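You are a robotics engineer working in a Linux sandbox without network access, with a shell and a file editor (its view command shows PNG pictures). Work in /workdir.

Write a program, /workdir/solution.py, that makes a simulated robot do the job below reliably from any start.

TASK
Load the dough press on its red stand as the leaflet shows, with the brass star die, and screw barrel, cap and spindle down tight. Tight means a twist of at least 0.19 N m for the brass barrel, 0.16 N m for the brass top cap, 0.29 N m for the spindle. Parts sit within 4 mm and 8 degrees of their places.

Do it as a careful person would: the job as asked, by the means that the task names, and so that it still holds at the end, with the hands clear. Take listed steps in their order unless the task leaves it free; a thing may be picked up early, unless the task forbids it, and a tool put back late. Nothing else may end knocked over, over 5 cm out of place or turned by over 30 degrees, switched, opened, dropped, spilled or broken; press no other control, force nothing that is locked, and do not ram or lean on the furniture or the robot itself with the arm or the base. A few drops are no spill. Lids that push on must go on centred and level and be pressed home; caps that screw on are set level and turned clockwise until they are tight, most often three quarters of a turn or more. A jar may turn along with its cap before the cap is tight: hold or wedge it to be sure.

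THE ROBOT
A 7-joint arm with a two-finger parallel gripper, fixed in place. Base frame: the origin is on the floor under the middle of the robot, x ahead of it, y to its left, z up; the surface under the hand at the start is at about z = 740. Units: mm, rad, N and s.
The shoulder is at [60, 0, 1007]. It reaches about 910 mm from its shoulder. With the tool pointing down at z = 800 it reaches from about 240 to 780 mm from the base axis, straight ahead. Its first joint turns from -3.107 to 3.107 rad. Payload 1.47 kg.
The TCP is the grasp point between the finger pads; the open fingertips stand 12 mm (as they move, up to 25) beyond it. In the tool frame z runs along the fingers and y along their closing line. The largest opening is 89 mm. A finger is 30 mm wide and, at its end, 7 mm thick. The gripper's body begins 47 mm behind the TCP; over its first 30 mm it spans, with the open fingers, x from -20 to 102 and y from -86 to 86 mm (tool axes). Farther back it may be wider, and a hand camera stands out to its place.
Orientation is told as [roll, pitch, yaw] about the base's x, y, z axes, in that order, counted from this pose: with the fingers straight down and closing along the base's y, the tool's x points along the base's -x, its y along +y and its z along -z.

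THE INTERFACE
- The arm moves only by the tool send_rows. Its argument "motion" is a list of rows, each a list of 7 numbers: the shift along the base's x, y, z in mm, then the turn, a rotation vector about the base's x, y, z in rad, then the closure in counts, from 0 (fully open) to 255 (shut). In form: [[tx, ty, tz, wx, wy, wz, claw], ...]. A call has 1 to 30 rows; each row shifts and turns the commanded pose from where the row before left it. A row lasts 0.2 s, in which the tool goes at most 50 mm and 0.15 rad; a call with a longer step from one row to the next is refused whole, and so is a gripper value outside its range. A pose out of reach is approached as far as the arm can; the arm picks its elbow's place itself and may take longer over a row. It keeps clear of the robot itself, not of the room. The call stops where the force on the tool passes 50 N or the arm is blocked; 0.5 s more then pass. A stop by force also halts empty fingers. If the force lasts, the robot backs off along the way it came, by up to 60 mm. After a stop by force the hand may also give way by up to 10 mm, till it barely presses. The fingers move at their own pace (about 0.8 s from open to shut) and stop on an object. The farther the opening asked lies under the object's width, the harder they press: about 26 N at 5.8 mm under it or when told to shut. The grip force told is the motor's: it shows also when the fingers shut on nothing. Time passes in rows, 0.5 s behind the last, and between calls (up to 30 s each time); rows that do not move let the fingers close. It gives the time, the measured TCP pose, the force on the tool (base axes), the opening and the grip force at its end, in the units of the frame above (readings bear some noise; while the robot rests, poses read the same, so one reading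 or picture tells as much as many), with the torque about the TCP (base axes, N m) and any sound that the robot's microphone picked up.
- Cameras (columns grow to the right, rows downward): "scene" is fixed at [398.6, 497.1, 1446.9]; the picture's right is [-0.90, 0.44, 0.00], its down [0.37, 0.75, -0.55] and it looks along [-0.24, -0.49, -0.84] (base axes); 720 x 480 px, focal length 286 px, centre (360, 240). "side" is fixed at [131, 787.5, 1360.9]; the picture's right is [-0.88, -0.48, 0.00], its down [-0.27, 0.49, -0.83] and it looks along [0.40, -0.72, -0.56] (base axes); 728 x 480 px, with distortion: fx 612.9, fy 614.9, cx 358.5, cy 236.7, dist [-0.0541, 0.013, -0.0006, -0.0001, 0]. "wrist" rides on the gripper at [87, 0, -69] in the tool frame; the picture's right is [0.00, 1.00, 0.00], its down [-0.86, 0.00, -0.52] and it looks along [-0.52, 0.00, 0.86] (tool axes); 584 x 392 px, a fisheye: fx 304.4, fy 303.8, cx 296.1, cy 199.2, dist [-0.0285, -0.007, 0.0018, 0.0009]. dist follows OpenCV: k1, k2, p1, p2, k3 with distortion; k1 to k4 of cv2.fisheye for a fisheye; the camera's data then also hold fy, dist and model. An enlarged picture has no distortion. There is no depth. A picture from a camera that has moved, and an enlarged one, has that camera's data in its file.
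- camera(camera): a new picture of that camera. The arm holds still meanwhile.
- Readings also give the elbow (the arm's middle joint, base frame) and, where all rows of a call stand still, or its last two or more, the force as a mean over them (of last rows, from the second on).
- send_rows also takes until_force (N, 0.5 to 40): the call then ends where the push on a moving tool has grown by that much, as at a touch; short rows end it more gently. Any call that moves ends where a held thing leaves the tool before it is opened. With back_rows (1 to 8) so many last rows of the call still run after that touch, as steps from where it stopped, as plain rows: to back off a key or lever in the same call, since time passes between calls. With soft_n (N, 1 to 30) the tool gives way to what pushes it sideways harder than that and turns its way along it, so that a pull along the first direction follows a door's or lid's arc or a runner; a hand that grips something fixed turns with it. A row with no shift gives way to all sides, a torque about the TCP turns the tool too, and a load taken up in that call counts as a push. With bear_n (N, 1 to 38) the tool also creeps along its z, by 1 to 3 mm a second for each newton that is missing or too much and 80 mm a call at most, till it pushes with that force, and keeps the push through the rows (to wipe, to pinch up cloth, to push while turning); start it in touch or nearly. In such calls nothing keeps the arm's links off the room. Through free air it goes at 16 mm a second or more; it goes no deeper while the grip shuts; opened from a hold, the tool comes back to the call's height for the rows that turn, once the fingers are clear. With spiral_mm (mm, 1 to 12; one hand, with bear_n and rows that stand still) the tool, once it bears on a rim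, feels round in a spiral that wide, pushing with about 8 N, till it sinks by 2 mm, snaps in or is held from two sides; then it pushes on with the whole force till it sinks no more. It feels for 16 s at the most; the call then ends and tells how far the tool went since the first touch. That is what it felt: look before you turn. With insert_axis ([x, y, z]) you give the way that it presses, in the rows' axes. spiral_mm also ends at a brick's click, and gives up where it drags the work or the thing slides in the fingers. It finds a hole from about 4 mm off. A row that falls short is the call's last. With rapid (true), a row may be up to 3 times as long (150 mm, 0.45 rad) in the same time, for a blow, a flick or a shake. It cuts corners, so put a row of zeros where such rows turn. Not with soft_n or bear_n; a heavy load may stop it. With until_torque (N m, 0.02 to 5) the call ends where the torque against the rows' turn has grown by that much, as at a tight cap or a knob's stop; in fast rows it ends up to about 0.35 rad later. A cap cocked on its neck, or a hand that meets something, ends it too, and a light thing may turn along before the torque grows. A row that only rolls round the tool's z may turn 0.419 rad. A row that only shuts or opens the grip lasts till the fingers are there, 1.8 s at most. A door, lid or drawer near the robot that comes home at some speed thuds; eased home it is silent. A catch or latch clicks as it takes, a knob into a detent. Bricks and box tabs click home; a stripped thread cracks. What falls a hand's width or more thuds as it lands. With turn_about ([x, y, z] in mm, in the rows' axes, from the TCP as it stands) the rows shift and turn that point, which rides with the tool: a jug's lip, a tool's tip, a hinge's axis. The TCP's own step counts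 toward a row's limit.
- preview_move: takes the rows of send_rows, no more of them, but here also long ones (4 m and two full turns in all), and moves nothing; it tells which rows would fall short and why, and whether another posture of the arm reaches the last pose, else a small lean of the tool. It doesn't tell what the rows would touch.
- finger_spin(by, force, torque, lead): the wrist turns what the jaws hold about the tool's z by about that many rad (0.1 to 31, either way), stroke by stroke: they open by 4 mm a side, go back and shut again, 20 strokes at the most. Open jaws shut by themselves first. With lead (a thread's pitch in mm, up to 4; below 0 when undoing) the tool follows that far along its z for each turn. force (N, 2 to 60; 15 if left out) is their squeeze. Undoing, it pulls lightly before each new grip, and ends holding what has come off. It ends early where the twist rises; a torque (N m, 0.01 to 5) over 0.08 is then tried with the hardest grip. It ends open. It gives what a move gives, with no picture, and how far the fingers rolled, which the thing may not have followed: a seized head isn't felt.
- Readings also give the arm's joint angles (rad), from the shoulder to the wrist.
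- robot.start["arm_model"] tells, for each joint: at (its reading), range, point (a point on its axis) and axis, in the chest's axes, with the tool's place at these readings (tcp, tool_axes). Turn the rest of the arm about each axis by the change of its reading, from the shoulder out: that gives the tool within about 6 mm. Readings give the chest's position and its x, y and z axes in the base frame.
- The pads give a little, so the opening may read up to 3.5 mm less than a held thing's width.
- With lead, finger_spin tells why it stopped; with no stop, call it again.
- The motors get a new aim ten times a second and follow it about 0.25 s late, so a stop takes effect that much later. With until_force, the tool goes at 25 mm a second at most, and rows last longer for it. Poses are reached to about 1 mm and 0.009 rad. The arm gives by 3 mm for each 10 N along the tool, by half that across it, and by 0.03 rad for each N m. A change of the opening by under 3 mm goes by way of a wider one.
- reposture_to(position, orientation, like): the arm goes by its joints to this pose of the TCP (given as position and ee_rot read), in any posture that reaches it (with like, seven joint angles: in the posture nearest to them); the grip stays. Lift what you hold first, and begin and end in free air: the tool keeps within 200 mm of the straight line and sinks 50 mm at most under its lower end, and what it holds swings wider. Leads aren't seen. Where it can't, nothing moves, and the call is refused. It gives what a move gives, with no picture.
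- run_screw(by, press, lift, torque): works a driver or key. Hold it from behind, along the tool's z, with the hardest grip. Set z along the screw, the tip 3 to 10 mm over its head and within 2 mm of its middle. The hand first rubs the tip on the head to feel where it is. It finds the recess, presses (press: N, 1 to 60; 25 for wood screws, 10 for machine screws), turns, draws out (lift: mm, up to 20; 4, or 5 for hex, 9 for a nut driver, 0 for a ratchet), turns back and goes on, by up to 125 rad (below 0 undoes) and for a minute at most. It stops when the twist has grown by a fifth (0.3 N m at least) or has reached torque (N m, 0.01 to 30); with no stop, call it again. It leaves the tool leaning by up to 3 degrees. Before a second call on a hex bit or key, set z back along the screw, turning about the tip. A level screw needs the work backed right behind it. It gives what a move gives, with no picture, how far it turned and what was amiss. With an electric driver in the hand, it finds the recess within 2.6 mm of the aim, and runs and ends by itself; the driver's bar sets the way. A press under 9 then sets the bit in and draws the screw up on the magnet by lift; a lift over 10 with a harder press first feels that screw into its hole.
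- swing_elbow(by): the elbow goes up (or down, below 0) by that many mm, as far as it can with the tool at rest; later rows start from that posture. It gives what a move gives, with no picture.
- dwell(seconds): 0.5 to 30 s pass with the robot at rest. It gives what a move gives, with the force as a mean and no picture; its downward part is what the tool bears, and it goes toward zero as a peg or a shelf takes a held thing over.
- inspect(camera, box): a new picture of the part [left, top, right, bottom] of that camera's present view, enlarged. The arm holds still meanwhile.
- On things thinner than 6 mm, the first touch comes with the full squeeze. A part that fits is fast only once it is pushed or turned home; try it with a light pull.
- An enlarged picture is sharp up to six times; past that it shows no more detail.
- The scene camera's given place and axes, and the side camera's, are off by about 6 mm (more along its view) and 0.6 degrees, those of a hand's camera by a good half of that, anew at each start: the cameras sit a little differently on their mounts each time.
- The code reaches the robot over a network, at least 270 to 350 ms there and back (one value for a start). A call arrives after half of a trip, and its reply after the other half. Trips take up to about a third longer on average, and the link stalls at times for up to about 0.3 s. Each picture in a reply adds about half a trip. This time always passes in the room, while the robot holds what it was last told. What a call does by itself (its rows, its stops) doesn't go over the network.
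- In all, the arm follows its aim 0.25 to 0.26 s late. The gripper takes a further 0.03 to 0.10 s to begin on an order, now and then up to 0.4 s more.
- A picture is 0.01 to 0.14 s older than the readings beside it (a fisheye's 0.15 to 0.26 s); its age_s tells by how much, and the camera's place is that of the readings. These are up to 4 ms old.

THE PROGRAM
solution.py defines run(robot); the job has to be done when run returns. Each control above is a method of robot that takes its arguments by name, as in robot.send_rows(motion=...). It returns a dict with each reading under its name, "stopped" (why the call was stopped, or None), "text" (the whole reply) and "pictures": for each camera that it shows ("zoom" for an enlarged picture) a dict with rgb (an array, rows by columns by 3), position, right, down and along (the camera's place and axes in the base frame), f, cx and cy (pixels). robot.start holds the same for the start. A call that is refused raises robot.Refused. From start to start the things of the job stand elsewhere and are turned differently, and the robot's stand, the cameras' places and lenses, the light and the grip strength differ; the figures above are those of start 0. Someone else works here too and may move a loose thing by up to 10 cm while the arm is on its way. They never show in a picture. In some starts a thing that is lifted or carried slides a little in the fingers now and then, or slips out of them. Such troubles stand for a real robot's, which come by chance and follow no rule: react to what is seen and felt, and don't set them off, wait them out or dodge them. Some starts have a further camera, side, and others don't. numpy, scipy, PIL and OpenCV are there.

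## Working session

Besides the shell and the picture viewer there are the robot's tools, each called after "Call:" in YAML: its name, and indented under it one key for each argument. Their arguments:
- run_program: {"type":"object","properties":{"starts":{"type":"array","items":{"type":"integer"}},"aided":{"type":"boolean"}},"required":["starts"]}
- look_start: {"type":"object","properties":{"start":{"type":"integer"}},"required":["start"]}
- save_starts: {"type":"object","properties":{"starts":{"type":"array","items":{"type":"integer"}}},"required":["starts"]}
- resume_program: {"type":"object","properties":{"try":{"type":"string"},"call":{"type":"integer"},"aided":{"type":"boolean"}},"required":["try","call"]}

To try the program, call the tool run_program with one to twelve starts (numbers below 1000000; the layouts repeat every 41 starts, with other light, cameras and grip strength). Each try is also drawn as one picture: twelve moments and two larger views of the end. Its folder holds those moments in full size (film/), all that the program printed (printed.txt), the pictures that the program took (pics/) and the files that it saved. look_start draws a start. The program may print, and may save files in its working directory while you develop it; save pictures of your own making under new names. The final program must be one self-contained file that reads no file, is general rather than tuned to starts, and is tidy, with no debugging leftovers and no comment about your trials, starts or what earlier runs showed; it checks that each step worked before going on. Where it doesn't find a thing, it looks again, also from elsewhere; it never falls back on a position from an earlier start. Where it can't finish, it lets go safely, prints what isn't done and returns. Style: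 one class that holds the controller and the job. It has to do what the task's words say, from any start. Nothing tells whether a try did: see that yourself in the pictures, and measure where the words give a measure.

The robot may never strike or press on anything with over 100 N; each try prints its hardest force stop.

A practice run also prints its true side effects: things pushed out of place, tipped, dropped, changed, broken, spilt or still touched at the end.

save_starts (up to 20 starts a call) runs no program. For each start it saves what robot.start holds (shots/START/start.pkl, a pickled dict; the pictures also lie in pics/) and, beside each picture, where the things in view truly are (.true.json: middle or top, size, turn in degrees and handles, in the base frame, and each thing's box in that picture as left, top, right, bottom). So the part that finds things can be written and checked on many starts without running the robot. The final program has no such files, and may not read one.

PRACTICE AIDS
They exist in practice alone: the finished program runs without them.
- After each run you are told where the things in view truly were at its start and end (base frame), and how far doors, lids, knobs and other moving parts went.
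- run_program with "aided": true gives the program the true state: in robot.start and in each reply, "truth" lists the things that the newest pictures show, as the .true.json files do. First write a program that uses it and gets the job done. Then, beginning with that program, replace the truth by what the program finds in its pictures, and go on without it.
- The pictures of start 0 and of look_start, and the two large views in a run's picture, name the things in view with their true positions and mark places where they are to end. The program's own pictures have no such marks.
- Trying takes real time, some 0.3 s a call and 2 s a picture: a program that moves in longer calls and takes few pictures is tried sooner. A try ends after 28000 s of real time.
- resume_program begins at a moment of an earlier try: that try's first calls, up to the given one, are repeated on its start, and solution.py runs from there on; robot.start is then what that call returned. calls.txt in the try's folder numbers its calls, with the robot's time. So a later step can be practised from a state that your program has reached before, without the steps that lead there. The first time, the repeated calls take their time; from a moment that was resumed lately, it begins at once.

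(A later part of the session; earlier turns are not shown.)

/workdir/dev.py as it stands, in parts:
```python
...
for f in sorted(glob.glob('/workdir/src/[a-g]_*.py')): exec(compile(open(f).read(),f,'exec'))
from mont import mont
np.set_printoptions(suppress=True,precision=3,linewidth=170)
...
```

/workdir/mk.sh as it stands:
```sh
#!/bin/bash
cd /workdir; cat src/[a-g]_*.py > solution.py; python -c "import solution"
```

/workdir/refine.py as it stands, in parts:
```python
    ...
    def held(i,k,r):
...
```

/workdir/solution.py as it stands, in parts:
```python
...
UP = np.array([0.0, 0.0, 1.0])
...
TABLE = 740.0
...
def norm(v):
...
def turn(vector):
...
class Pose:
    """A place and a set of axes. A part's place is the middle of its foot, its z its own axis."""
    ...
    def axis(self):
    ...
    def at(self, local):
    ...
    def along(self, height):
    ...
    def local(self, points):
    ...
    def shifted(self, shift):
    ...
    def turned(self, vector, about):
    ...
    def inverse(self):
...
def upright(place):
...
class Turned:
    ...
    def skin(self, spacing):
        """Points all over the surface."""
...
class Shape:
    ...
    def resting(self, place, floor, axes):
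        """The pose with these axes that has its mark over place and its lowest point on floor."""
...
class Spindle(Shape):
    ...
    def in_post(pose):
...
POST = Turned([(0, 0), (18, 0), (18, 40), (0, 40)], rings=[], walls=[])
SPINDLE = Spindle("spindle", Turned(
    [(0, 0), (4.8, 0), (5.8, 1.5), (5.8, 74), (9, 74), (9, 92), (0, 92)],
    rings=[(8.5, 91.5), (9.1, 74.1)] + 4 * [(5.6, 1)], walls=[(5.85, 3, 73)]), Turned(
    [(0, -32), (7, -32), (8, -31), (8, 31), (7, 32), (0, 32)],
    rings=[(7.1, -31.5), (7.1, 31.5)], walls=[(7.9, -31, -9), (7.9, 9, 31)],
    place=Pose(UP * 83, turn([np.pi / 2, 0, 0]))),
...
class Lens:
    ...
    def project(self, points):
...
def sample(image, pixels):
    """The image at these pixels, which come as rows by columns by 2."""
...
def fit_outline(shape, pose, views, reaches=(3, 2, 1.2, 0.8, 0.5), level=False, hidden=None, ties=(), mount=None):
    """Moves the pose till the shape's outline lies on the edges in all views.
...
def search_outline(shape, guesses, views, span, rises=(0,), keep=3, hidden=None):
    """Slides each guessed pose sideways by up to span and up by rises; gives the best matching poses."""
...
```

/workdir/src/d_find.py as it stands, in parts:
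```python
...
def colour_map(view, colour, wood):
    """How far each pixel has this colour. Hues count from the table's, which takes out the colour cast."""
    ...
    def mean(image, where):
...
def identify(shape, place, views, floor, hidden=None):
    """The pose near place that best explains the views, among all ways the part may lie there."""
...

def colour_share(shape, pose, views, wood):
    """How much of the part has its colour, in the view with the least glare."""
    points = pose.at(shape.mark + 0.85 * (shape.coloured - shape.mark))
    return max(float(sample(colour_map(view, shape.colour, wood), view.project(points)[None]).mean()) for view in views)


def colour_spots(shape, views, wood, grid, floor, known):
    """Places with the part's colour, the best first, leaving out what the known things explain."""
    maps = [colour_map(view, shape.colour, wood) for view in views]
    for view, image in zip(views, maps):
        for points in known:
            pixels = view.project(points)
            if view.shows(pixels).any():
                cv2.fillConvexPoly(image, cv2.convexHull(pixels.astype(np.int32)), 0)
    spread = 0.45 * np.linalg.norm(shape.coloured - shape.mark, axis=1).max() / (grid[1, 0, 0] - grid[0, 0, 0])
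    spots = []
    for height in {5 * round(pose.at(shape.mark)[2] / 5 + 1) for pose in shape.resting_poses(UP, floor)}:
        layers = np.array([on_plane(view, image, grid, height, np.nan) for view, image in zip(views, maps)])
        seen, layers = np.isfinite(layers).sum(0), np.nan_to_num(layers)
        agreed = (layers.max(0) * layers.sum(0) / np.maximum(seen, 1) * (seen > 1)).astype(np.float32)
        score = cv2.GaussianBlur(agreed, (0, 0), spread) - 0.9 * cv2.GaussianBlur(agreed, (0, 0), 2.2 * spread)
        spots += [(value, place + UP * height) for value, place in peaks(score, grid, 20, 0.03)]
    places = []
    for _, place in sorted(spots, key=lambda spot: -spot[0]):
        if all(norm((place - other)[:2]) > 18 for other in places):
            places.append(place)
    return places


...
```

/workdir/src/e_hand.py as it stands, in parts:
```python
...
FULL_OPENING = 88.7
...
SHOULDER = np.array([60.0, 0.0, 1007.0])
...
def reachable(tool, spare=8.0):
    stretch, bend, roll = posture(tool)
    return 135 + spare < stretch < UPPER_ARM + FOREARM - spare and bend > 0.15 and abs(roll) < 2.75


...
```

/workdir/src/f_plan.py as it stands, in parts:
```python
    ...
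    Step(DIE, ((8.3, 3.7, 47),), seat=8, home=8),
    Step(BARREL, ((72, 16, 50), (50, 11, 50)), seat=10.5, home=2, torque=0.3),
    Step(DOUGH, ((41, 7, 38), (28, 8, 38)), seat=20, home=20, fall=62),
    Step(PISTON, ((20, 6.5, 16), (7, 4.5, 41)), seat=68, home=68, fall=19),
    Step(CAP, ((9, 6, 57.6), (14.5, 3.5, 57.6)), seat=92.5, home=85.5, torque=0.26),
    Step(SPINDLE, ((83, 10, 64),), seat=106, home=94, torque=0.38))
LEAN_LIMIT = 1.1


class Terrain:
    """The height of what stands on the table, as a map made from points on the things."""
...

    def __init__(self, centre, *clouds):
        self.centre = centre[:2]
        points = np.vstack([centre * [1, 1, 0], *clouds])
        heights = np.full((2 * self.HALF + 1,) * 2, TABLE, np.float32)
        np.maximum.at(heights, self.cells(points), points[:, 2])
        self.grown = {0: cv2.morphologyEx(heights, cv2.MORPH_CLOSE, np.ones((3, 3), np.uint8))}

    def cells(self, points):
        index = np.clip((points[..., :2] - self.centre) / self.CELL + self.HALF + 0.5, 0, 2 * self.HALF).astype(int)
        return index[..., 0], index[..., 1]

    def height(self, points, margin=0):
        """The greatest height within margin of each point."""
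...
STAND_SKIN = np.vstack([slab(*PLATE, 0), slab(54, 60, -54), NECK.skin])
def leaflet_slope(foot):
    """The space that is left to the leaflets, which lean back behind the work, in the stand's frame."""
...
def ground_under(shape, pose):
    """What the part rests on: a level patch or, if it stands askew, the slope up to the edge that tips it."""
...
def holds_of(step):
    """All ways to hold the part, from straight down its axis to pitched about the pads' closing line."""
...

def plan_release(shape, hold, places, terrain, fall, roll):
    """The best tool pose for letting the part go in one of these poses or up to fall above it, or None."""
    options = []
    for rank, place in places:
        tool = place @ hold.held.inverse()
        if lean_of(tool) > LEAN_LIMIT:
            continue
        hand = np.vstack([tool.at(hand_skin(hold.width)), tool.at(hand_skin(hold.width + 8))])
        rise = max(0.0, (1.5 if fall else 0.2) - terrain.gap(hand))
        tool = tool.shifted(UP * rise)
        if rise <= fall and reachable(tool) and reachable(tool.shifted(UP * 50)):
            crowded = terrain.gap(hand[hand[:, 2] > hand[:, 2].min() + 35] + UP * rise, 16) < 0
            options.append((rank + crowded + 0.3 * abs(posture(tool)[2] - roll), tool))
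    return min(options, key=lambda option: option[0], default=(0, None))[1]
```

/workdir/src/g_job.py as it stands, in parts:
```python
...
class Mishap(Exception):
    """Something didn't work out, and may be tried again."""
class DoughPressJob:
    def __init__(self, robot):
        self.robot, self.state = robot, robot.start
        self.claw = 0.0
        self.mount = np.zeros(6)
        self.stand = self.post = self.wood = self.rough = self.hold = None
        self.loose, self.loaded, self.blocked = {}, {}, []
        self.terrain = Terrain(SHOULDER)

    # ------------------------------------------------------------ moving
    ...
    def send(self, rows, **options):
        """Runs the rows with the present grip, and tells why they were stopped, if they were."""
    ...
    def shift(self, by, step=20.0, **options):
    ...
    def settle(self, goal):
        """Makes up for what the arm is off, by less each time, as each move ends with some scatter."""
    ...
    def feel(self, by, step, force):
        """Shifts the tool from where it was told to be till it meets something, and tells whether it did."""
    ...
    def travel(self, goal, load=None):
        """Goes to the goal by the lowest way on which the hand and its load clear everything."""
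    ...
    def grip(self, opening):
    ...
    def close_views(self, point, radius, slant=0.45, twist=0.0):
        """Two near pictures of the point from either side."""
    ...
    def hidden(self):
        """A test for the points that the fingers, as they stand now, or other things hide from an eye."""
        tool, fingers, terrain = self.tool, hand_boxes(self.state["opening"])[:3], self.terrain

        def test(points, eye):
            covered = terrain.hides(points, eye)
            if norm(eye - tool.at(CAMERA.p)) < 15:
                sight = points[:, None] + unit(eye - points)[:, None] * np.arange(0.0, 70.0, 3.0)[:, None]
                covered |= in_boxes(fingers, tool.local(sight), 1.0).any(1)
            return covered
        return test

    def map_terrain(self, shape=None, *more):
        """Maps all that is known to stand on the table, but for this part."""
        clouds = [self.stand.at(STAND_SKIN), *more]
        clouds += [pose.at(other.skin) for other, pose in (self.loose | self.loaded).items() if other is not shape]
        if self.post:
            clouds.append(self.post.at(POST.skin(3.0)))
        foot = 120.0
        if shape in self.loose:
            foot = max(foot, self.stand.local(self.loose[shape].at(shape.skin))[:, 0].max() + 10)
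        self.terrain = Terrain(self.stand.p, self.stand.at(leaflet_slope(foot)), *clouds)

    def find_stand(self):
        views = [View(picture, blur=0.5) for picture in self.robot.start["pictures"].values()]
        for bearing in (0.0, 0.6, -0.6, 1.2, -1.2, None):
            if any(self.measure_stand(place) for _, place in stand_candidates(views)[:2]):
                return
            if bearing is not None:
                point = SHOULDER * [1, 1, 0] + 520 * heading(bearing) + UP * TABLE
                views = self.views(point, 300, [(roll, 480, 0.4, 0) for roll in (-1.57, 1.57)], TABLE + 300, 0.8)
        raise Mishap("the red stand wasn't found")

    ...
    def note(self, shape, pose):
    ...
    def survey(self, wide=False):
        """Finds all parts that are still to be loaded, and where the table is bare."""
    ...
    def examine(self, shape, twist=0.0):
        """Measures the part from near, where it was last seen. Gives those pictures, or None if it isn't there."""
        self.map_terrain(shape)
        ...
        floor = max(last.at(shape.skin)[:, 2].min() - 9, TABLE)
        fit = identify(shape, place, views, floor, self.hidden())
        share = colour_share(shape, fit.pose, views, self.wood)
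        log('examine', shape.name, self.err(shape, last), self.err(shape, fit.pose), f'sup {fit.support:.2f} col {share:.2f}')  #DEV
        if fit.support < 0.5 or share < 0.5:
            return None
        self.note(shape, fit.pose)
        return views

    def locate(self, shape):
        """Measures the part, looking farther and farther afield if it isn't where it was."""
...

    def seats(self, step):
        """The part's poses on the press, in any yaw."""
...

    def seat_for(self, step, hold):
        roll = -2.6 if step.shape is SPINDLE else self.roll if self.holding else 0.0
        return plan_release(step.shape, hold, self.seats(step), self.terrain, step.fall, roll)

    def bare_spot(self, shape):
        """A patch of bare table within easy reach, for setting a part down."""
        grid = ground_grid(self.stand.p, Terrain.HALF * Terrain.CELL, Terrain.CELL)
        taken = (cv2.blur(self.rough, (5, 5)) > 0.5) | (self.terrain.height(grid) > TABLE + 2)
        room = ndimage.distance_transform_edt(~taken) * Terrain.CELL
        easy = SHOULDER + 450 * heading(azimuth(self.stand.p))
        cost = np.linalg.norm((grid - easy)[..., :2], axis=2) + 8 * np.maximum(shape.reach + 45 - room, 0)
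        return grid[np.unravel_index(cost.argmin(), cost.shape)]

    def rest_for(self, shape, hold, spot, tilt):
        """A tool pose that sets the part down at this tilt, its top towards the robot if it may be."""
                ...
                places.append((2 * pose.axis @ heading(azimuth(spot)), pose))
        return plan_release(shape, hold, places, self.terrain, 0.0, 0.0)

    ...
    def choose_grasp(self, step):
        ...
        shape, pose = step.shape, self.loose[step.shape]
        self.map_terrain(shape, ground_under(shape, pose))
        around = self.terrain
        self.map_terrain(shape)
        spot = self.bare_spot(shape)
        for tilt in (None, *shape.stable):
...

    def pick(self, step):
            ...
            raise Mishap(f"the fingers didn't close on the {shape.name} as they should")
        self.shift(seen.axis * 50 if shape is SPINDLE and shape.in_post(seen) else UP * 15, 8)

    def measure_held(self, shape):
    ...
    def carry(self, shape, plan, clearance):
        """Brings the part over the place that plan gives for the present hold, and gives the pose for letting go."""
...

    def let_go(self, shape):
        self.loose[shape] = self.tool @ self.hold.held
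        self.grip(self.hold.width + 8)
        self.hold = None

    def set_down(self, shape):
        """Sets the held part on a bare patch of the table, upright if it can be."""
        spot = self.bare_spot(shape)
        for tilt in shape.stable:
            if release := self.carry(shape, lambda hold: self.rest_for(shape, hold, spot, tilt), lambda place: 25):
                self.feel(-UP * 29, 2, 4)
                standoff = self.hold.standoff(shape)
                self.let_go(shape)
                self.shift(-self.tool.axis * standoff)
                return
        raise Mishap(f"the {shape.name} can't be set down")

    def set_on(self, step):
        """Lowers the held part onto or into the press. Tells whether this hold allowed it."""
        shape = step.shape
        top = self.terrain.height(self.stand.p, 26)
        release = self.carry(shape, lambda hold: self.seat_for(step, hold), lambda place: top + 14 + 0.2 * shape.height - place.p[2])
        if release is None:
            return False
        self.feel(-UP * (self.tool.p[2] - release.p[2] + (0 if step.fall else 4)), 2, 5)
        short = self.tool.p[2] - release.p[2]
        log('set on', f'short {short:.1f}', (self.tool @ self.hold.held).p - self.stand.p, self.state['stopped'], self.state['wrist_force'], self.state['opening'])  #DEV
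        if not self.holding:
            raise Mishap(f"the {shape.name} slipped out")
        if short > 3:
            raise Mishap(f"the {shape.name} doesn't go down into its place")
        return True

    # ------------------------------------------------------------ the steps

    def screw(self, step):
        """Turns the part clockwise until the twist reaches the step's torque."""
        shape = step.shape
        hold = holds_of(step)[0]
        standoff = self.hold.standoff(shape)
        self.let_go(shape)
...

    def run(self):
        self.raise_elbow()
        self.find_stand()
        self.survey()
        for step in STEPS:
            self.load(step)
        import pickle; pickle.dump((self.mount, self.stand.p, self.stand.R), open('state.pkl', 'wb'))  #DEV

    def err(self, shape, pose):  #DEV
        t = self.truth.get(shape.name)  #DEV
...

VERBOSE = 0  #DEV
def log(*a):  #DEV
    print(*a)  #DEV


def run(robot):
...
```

```bash
cd /workdir && python - <<'E'
p='src/d_find.py'; s=open(p).read()
a=s.index('def colour_share'); b=s.index('def colour_spots')
s=s[:a]+'''def colour_share(shape, pose, views, wood, hidden=None):
    """How much of the part that can be seen has its colour, in the view with the least glare."""
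    shares = [0.0]
    for view in views:
        points = pose.at(shape.mark + 0.85 * (shape.coloured - shape.mark))
        points = points[~hidden(points, view.pose.p)] if hidden else points
        if len(points):
            shares.append(float(sample(colour_map(view, shape.colour, wood), view.project(points)[None]).mean()))
    return max(shares)


'''+s[b:]
open(p,'w').write(s)
p='src/e_hand.py'; s=open(p).read()
s=s.replace("and abs(roll) < 2.75","and -2.75 < roll < 2.55")
open(p,'w').write(s)
p='src/f_plan.py'; s=open(p).read()
s=s.replace("seat=10.5, home=2,","seat=10.3, home=1.5,").replace("seat=20, home=20","seat=19.5, home=19.5").replace("seat=68, home=68","seat=67.5, home=67.5").replace("seat=92.5, home=85.5","seat=92.5, home=83.5").replace("seat=106, home=94, torque=0.38","seat=105.7, home=93.5, torque=0.4")
s=s.replace("LEAN_LIMIT = 1.1\n","LEAN_LIMIT = 1.1\nPITCH = 3.0\n")
s=s.replace('''def plan_release(''','''def free_turn(tool, about, most):
    """How far the arm can turn the tool clockwise round the upright line through about."""
    for angle in np.arange(0.0, most, 0.3):
        if not reachable(tool.turned(-UP * (angle + 0.3), about)):
            return angle
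    return most


def plan_release(''')
open(p,'w').write(s)

p='src/g_job.py'; s=open(p).read()
s=s.replace("        self.terrain = Terrain(SHOULDER)\n","        self.terrain = self.around = Terrain(SHOULDER)\n")
s=s.replace("[:3], self.terrain\n","[:3], self.around\n")
a=s.index("    def map_terrain("); b=s.index("    def find_stand(")
s=s[:a]+'''    def map_terrain(self, shape=None):
        """Maps what is known to stand on the table: all of it, and what there is around this part."""
        clouds = [pose.at(other.skin) for other, pose in (self.loose | self.loaded).items() if other is not shape]
        if self.post:
            clouds.append(self.post.at(POST.skin(3.0)))
        own, foot = [], 120.0
        if shape in self.loose:
            own = [self.loose[shape].at(shape.skin)]
            foot = max(foot, self.stand.local(own[0])[:, 0].max() + 10)
        self.around = Terrain(self.stand.p).adding(self.stand.at(STAND_SKIN), self.stand.at(leaflet_slope(foot)), *clouds)
        self.terrain = self.around.adding(*own)

'''+s[b:]
s=s.replace('''        fit = identify(shape, place, views, floor, self.hidden())
        share = colour_share(shape, fit.pose, views, self.wood)
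''','''        fit = identify(shape, place, views, floor, self.hidden())
        share = colour_share(shape, fit.pose, views, self.wood, self.hidden())
''')
s=s.replace('''        self.note(shape, fit.pose)
        return views
''','''        self.note(shape, fit.pose)
        self.map_terrain(shape)
        return views
''')
a=s.index("    def seats("); b=s.index("    def bare_spot(")
s=s[:a]+'''    def seat_for(self, step, hold):
        """A tool pose that sets the part on the press. The spindle must then be turned far before it is let go."""
        places = []
        for yaw in np.radians(np.arange(0, 360, 15)):
            place = Pose(self.stand.along(step.seat), turn(UP * yaw))
            room = free_turn(place @ hold.held.inverse(), place.p, 4.5) if step.shape is SPINDLE else 4.5
            if room > 1.7:
                places.append((-room, place))
        return plan_release(hold, places, self.around, step.fall, self.roll if self.holding else 0.0)

'''+s[b:]
s=s.replace("plan_release(shape, hold, places, self.terrain, 0.0, 0.0)","plan_release(hold, places, self.around, 0.0, 0.0)")
s=s.replace("(self.terrain.height(grid) > TABLE + 2)","(self.around.height(grid) > TABLE + 2)")
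s=s.replace('''        self.map_terrain(shape, ground_under(shape, pose))
        around = self.terrain
        self.map_terrain(shape)
''','''        around = self.around.adding(ground_under(shape, pose))
''')
s=s.replace('''        self.shift(seen.axis * 50 if shape is SPINDLE and shape.in_post(seen) else UP * 15, 8)
''','''        self.terrain = self.around
        if self.feel(seen.axis * 50 if shape is SPINDLE and shape.in_post(seen) else UP * 15, 5, 14):
            self.let_go(shape)
            raise Mishap(f"the {shape.name} didn't come up")
''')
a=s.index("    def let_go("); b=s.index("    def run(self)")
s=s[:a]+'''    def let_go(self, shape):
        """Opens the fingers and draws them back till they are clear of the part."""
        hold, self.hold = self.hold, None
        self.loose[shape] = self.tool @ hold.held
        self.grip(hold.width + 8)
        self.shift(-self.tool.axis * hold.standoff(shape))
        self.map_terrain(shape)

    def set_down(self, shape):
        """Sets the held part on a bare patch of the table, upright if it can be."""
        spot = self.bare_spot(shape)
        for tilt in shape.stable:
            if self.carry(shape, lambda hold: self.rest_for(shape, hold, spot, tilt), lambda place: 25):
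                self.feel(-UP * 29, 2, 4)
                return self.let_go(shape)
        raise Mishap(f"the {shape.name} can't be set down")

    def set_on(self, step):
        """Lowers the held part onto or into the press and lets it go. Tells whether that worked with this hold."""
        shape = step.shape
        hover = self.around.height(self.stand.p, 26) + 14 + 0.2 * shape.height
        for _ in range(3):
            release = self.carry(shape, lambda hold: self.seat_for(step, hold), lambda place: hover - place.p[2])
            if release is None:
                return False
            above = self.tool
            self.feel(-UP * (above.p[2] - release.p[2] + (0 if step.fall else 4)), 2, 5)
            log('set on', f'short {self.tool.p[2] - release.p[2]:.1f}', (self.tool @ self.hold.held).p - self.stand.p, bool(self.state['stopped']), self.state['wrist_force'], self.state['opening'])  #DEV
            if self.holding and self.tool.p[2] - release.p[2] > (5 if step.fall else 1.8):
                self.send([np.zeros(6)] * 2, bear_n=5, spiral_mm=3, insert_axis=[0, 0, -1])
                log('spiral', f'short {self.tool.p[2] - release.p[2]:.1f}', (self.tool @ self.hold.held).p - self.stand.p, self.state['stopped'])  #DEV
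            if not self.holding:
                raise Mishap(f"the {shape.name} slipped out")
            if self.tool.p[2] - release.p[2] < (5 if step.fall else 3) and (shape is not SPINDLE or self.start_thread()):
                self.let_go(shape)
                return True
            self.shift(UP * (above.p[2] - self.tool.p[2]))
        return False

    # ------------------------------------------------------------ screwing

    def twist(self, angle, sink=PITCH, rate=0.14, **options):
        """Turns the tool clockwise round the press's axis, sinking so much a turn. Tells whether it was stopped."""
        pieces = int(np.ceil(angle / rate))
        row = np.r_[-UP * sink / (2 * np.pi), -UP] * angle / pieces
        return bool(self.send([row] * pieces + [np.zeros(6)] * 3, **options))

    def start_thread(self):
        """Turns the held spindle into the cap, and tries with a light pull whether the thread has taken it."""
        pinch = (self.tool @ self.hold.held).along(self.hold.height)
        angle = free_turn(self.tool, pinch, 4.5)
        self.twist(max(angle, 0.3), sink=0, bear_n=3, insert_axis=[0, 0, -1], turn_about=(pinch - self.tool.p).tolist())
        low = self.tool.p[2]
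        self.send([np.r_[UP, 0, 0, 0]] * 4 + [np.zeros(6)] * 3)
        rise = self.tool.p[2] - low
        log('thread', angle, f'rise {rise:.1f}', self.state['mean force'], (self.tool @ self.hold.held).p - self.stand.p)  #DEV
        taken = rise < 1.8 and self.state["mean force"][2] < -2
        self.send([np.r_[-UP, 0, 0, 0]] * 3)
        return taken

    def wind(self, step):
        """Screws the spindle down by its handle, half a turn at a time. Tells whether it got tight."""
        width = step.grips[0][2]
        for _ in range(16):
            self.grip(0)
            if abs(self.state["opening"] - width) > 4:
                break
            tight = self.twist(max(2.1 - self.roll, 0.1), rate=0.1, until_torque=0.4 * step.torque)
            while tight and self.roll < 2.4:
                self.twist(0.05)
                twist = self.state["wrist_torque"][2]
                log(f'  {self.roll:.2f}:{twist:.2f}', self.state.get('sound', ''), end='')  #DEV
                if twist > step.torque:
                    self.grip(width + 10)
                    return True
            self.grip(width + 10)
            self.send([np.r_[0, 0, 0, -self.tool.axis * np.pi / 8]] * 8 + [np.zeros(6)] * 2)
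        self.grip(width + 10)
        return False

    def spin(self, step):
        """Screws the barrel or the cap down. Tells whether it got tight."""
        for _ in range(3):
            self.state = self.robot.finger_spin(by=25, force=20, torque=step.torque, lead=PITCH)
            self.claw = 255 * (1 - self.state["opening"] / FULL_OPENING)
            log('spin', self.state['fingers rolled'], self.state['stopped'], self.state.get('sound', ''))  #DEV
            if "twist" in (self.state["stopped"] or ""):
                return True
        return False

    def tighten(self, step, pose):
        """Takes the part, which stands on the press in this pose, from above and screws it down."""
        hold = holds_of(step)[0]
        yaw = np.arctan2(pose.R[1, 0], pose.R[0, 0])
        turns = (0, np.pi) if step.shape is SPINDLE else np.arange(0, 6.2, 0.3)
        places = [(0, Pose(np.r_[self.stand.p[:2], pose.p[2]], turn(UP * (yaw + more)))) for more in turns]
        tool = plan_release(hold, places, self.around, 3.0, -1.0)
        if tool is None:
            raise Mishap(f"the hand can't get over the {step.shape.name}")
        standoff = hold.standoff(step.shape)
        self.grip(hold.width + 12)
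        self.travel(tool.shifted(UP * standoff))
        self.settle(tool.shifted(UP * standoff))
        tight = not self.feel(-UP * standoff, 4, 4) and (self.wind if step.shape is SPINDLE else self.spin)(step)
        self.shift(UP * standoff)
        return tight

    # ------------------------------------------------------------ the steps

    def on_press(self, step):
        """The part's pose, if the pictures show it standing upright on the press's axis."""
        shape = step.shape
        self.map_terrain(shape)
        home = upright(self.stand.along(step.home))
        guesses = [home.turned(UP * yaw, home.p) for yaw in (np.arange(0, np.pi, 0.1) if shape is SPINDLE else [0])]
        for twist in (0.0, -0.8):
            views = self.close_views(home.along(shape.height), shape.radius + 16, 0.25 if step.fall else 0.45, twist)
            if len(views) < 2:
                continue
            hidden = self.hidden()
            rises = range(-4, round(step.seat - step.home) + 6)
            fits = [fit_outline(shape, guess, views, hidden=hidden) for guess in search_outline(shape, guesses, views, 3, rises, 2, hidden)]
            fit = max(fits, key=lambda fit: fit.support)
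            share = colour_share(shape, fit.pose, views, self.wood, hidden)
            off = fit.pose.at(shape.middle) - home.at(shape.middle)
            log('on press', shape.name, off, f'tilt {np.degrees(fit.pose.tilt):.1f} sup {fit.support:.2f} col {share:.2f}', self.err(shape, fit.pose))  #DEV
            if (fit.support > 0.5 and share > 0.4 and fit.pose.tilt < (0.2 if step.fall else 0.07)
                    and norm(off[:2]) < (4.5 if step.fall else 2.5) and -4.5 < off[2] < step.seat - step.home + 3.5):
                self.loose[shape] = fit.pose
                return fit.pose
        return None

    def advance(self, step):
        """Does the next thing that this part needs, and tells whether it is now loaded."""
        shape = step.shape
        if self.holding:
            self.set_down(shape)
        near = shape in self.loose and norm((self.loose[shape].at(shape.middle) - self.stand.p)[:2]) < 25
        if not (near and (pose := self.on_press(step))):
            self.pick(step)
            self.set_on(step)
            return False
        if not step.torque:
            return True
        if not self.tighten(step, pose):
            raise Mishap(f"the {shape.name} didn't get tight")
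        pose = self.on_press(step)
        if pose is None or pose.p[2] > self.stand.p[2] + step.home + 3.5:
            raise Mishap(f"the {shape.name} isn't screwed home")
        return True

    def load(self, step):
        shape = step.shape
        self.blocked = []
        for _ in range(12):
            try:
                if self.advance(step):
                    self.loaded[shape] = self.loose.pop(shape)
                    return
            except Mishap as mishap:
                print(f"Trying again: {mishap}.")
                self.recover(shape)
        raise Mishap(f"the {shape.name} couldn't be loaded")

    def recover(self, shape):
        """Draws the hand back and, if the part has left it, notes where that part has likely come down."""
        if self.hold and not self.holding:
            place = (self.tool @ self.hold.held).at(shape.mark)
            self.loose[shape] = shape.resting(place, self.around.height(place), np.eye(3))
            self.hold = None
            self.grip(max(self.state["opening"] + 12, 40))
        self.shift(-self.tool.axis * 40)

'''+s[b:]
s=s.replace('''        import pickle; pickle.dump((self.mount, self.stand.p, self.stand.R), open('state.pkl', 'wb'))  #DEV
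''','''        self.shift(UP * 40)
        print("The press is loaded and screwed tight.")
''')
s=s.replace('''        self.survey()
        for step''','''        import pickle; pickle.dump((self.mount, self.stand.p, self.stand.R), open('state.pkl', 'wb'))  #DEV
        self.survey()
        for step''')
s=s.replace("def log(*a):  #DEV\n    print(*a)  #DEV","def log(*a, **k):  #DEV\n    print(*a, **k, file=LOG, flush=True)  #DEV")
s=s.replace("VERBOSE = 0  #DEV\n","LOG = open('log.txt', 'w')  #DEV\n")
s=s.replace('''                print(f"Trying again: {mishap}.")
''','''                print(f"Trying again: {mishap}.")
                log('MISHAP', mishap, self.state['t'])  #DEV
''')
open(p,'w').write(s)

p='src/f_plan.py'; s=open(p).read()
s=s.replace("def plan_release(shape, hold,","def plan_release(hold,")
a=s.index("    def __init__(self, centre, *clouds):"); b=s.index("    def cells(")
s=s[:a]+'''    def __init__(self, centre, heights=None):
        self.centre = centre[:2]
        self.grown = {0: np.full((2 * self.HALF + 1,) * 2, TABLE, np.float32) if heights is None else heights}

    def adding(self, *clouds):
        heights = self.grown[0].copy()
        for points in clouds:
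            np.maximum.at(heights, self.cells(points), points[:, 2])
        return Terrain(self.centre, cv2.morphologyEx(heights, cv2.MORPH_CLOSE, np.ones((3, 3), np.uint8)))

'''+s[b:]
open(p,'w').write(s)
E
sed -i 's/cat src.*$/cat src\/[a-g]_*.py > solution.py; cd v; PYTHONPATH=.. python -c "import solution"/' mk.sh; ./mk.sh; sed -i 's/^from mont/from mont/' dev.py
```

```text
Traceback (most recent call last):
  File "<string>", line 1, in <module>
    import solution
  File "/workdir/solution.py", line 11, in <module>
    import cv2
ModuleNotFoundError: No module named 'cv2'
```

Call:
run_program:
  starts: [3,5]
  aided: true

```text
start 3: the program ran to its end; ended at 1086 s after 389 calls; force stops 0; side effects: none; picture: runs/023_start3/film.png
truly, at the start (base frame, mm): brass star die middle [451.0, 17.0, 746.0], turned -151.0 degrees; dough roll middle [476.0, -180.0, 764.0], turned 84.0 degrees; white piston middle [782.0, 110.0, 753.0], turned 7.0 degrees; brass barrel middle [457.0, 117.0, 787.0], turned -69.0 degrees; brass top cap middle [759.0, -174.0, 752.0], turned -27.0 degrees; spindle middle [690.0, -55.0, 796.0], turned -90.0 degrees
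truly, at the end (base frame, mm): brass star die middle [619.0, 120.0, 816.0], turned -32.0 degrees; dough roll middle [621.0, 122.0, 846.0], turned 115.0 degrees; white piston middle [621.0, 120.0, 883.0], turned 14.0 degrees; brass barrel middle [620.0, 120.0, 851.0], turned -106.0 degrees; brass top cap middle [620.0, 120.0, 899.0], turned -3.0 degrees; spindle middle [620.0, 120.0, 942.0], turned 4.0 degrees; spindle board middle [645.0, -55.0, 765.0], turned -90.0 degrees; die board middle [645.0, 285.0, 745.0], turned -90.0 degrees; steel ribbon die middle [595.0, 327.0, 755.0], turned -90.0 degrees; press leaflet middle [939.0, 23.0, 873.0], turned -84.0 degrees
The press is loaded and screwed tight.

start 5: the program crashed; ended at 2463 s after 918 calls; force stops 0; side effects: none; picture: runs/023_start5/film.png
truly, at the start (base frame, mm): brass star die middle [410.0, 157.0, 746.0], turned -172.0 degrees; dough roll middle [676.0, 63.0, 764.0], turned 58.0 degrees; white piston middle [336.0, 100.0, 753.0], turned -164.0 degrees; brass barrel middle [367.0, 305.0, 787.0], turned 67.0 degrees; brass top cap middle [568.0, -106.0, 759.0], turned -13.0 degrees; spindle middle [592.0, 50.0, 796.0], turned -92.0 degrees; spindle board middle [547.0, 51.0, 765.0], turned -92.0 degrees; steel saucer middle [619.0, -158.0, 746.0], turned 58.0 degrees; press leaflet middle [847.0, 128.0, 873.0], turned -84.0 degrees
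truly, at the end (base frame, mm): brass star die middle [520.0, 220.0, 816.0], turned 143.0 degrees; dough roll middle [520.0, 221.0, 846.0], turned 92.0 degrees; white piston middle [336.0, 100.0, 753.0], turned -164.0 degrees; brass barrel middle [520.0, 220.0, 851.0], turned 10.0 degrees; brass top cap middle [568.0, -106.0, 759.0], turned -13.0 degrees; spindle middle [592.0, 50.0, 796.0], turned -92.0 degrees; orange laddu middle [490.0, 540.0, 763.0], turned -176.0 degrees; orange laddu middle [490.0, 613.0, 763.0], turned 137.0 degrees; steel ribbon die middle [495.0, 427.0, 755.0], turned -90.0 degrees; cup of fried rings middle [563.0, 540.0, 760.0], turned -35.0 degrees; orange laddu middle [490.0, 686.0, 763.0], turned 90.0 degrees; cup of fried rings middle [563.0, 613.0, 760.0], turned -82.0 degrees; die board middle [545.0, 385.0, 745.0], turned -90.0 degrees
Trying again: the dough roll isn't where it was.
Trying again: the dough roll wasn't found.
Trying again: the dough roll wasn't found.
Trying again: the dough roll wasn't found.
Trying again: the dough roll wasn't found.
Trying again: the dough roll wasn't found.
Trying again: the dough roll wasn't found.
Trying again: the dough roll wasn't found.
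Trying again: the dough roll wasn't found.
Trying again: the dough roll wasn't found.
Trying again: the dough roll wasn't found.
Traceback (most recent call last):
  File "solution.py", line 1474, in run
    DoughPressJob(robot).run()
    ~~~~~~~~~~~~~~~~~~~~~~~~^^
  File "solution.py", line 1457, in run
    self.load(step)
    ~~~~~~~~~^^^^^^
  File "solution.py", line 1440, in load
    raise Mishap(f"the {shape.name} couldn't be loaded")
<run_path>.Mishap: the dough roll couldn't be loaded
```

```bash
cd /workdir; cat runs/02[3-4]_start5/log.txt | cut -c1-330; grep -hE "^(thread|  |spin|MISH|on press sp)" runs/02[3-4]_start3/log.txt | cut -c1-330
```

```text
neck [519.64 220.17 802.28] 0.9931114315986633 [-1.78 -0.29  0.58  0.   -0.   -0.  ]
examine brass star die [0.1 -0.4 -0.2 t0/0] [0.1 -0.1 -0.3 t1/0] sup 1.00 col 0.99
grasp hold 0.00 lean 0.02 open 61 via None crowd 0.0 risk 0.10 [305.12   0.43  -0.58]
pregrasp [0.1 0.0 0.1 t1/0] 1.00 [-0.0 -0.1 -0.1 t1/0] 1.00
gripped 46.9 [0.97 0.09 0.47] [-0.5, 0.3, -0.3] [ 0.89  0.14 -0.44  2.57  0.11  0.44 -0.69]
held 0.94 0.98 0.98 0.98 [ 0.43 -0.64 -1.15] 0.8 [-0.5 0.5 1.2 t1/1]
held 0.98 0.98 1.00 0.98 [-0.04  0.28  0.73] 2.2 [-1.0 0.5 -0.1 t2/1]
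examine brass star die [-0.4 0.3 0.5 t0/0] [-0.4 -0.0 -0.1 t0/0] sup 0.99 col 0.99
grasp hold 0.00 lean 0.01 open 61 via None crowd 0.0 risk 0.00 [260.58   0.4    0.12]
pregrasp [0.5 0.5 1.6 t0/0] 0.99 [-0.4 -0.0 0.2 t0/0] 0.99
gripped 46.7 [-0.45 -0.24  0.61] [0.0, -0.1, 0.7] [ 0.98  0.01 -0.33  2.73  0.01  0.4   0.12]
held 0.98 0.99 0.98 0.99 [-0.2  -0.29 -0.12] 2.1 [-0.5 0.1 0.3 t2/1]
set on short 1.0 [0.19 0.19 9.  ] True [0.0, -0.4, 0.1] 46.7
on press brass star die [ 0.37  0.02 -0.06] tilt 1.1 sup 0.99 col 0.97 [0.0 0.2 0.2 t1/0]
examine brass barrel [0.0 -0.2 0.6 t0/0] [0.2 0.6 0.3 t0/0] sup 0.97 col 0.96
grasp hold 0.00 lean 0.00 open 64 via None crowd 0.0 risk 0.00 [362.07   0.65   0.08]
pregrasp [0.3 0.7 0.8 t0/0] 0.97 [0.2 0.6 0.5 t0/0] 0.96
gripped 49.6 [ 0.21 -0.25 -0.3 ] [0.4, 0.8, -0.5] [ 0.81  0.12 -0.03  2.37  0.    0.65  0.08]
held 0.89 0.89 0.80 0.52 [ 0.32 -0.18 -0.54] 0.2 [0.5 0.5 1.0 t0/0]
set on short 1.7 [ 0.01  0.25 12.04] True [0.8, -0.1, -3.3] 49.4
on press brass barrel [-0.04  0.07  9.58] tilt 0.1 sup 1.00 col 0.84 [-0.4 0.2 0.4 t0/0]
spin 19.042 the twist at the wrist rose to the torque asked for 
on press brass barrel [ 0.05  0.11 -0.14] tilt 0.1 sup 0.99 col 0.82 [-0.3 0.3 -0.4 t0/0]
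examine dough roll [0.2 -0.7 0.5 t0/0] [0.2 -0.3 0.4 t0/0] sup 0.92 col 1.00
grasp hold 0.00 lean 0.00 open 52 via None crowd 0.0 risk 0.00 [544.16   0.9   -0.6 ]
pregrasp [-16.6 74.5 -0.4 t0/0] 0.08 [-15.8 72.7 0.3 t0/0] 0.91
MISHAP the dough roll isn't where it was 397.9
examine dough roll [-15.8 72.7 0.4 t0/0] [-30.3 84.3 -7.4 t78/0] sup 0.31 col 0.00
examine dough roll [-0.2 -0.1 -0.2 t0/0] [-0.5 0.5 0.2 t0/0] sup 0.94 col 1.00
grasp hold 0.00 lean 0.00 open 52 via None crowd 0.0 risk 0.00 [556.37   0.93  -0.71]
pregrasp [-0.9 0.1 -0.3 t0/0] 0.95 [-0.6 0.4 0.1 t0/0] 0.96
gripped 37.7 [ 0.27 -0.08  0.67] [1.0, 0.1, -0.5] [ 0.13  0.74 -0.19  1.48  0.15  0.93 -0.8 ]
held 0.93 0.91 0.91 0.91 [-0.24 -0.58  0.31] 0.6 [-0.7 -0.7 -0.3 t1/0]
set on short -1.1 [ 0.2   0.17 61.15] False [-0.4, 0.2, -0.5] 37.1
on press dough roll [ 0.69  0.33 -1.65] tilt 1.4 sup 0.91 col 0.36 [0.3 -0.5 -1.9 t1/0]
on press dough roll [ 0.46  0.92 -1.22] tilt 0.9 sup 0.98 col 0.16 [0.1 0.1 -1.4 t1/0]
examine dough roll [-0.2 -0.7 41.4 t0/0] [1.5 -0.1 34.9 t19/0] sup 0.45 col 0.62
MISHAP the dough roll wasn't found 682.2
MISHAP the dough roll wasn't found 878.4
MISHAP the dough roll wasn't found 1070.7
MISHAP the dough roll wasn't found 1265.1
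MISHAP the dough roll wasn't found 1455.6
MISHAP the dough roll wasn't found 1651.9
MISHAP the dough roll wasn't found 1846.0
MISHAP the dough roll wasn't found 2042.5
MISHAP the dough roll wasn't found 2234.9
MISHAP the dough roll wasn't found 2431.2
spin 19.042 the twist at the wrist rose to the torque asked for 
spin 18.518 the twist at the wrist rose to the torque asked for 
thread 4.5 rise 0.0 [-5.85, 2.85, -3.14] [ -0.66   0.11 104.45]
on press spindle [ 0.15 -0.17  9.48] tilt 0.4 sup 0.83 col 0.73 [0.1 0.2 0.6 t0/0]
  0.87:0.13   0.92:0.14   0.97:0.17   1.02:0.19   1.06:0.18   1.11:0.21   1.16:0.19   1.21:0.22   1.25:0.25   1.30:0.27   1.35:0.27   1.40:0.28   1.45:0.29   1.50:0.35   1.54:0.35   1.59:0.39   1.64:0.38   1.69:0.43 on press spindle [0.09 1.34 0.18] tilt 1.9 sup 0.82 col 0.59 [0.1 1.7 0.3 t2/0]
```

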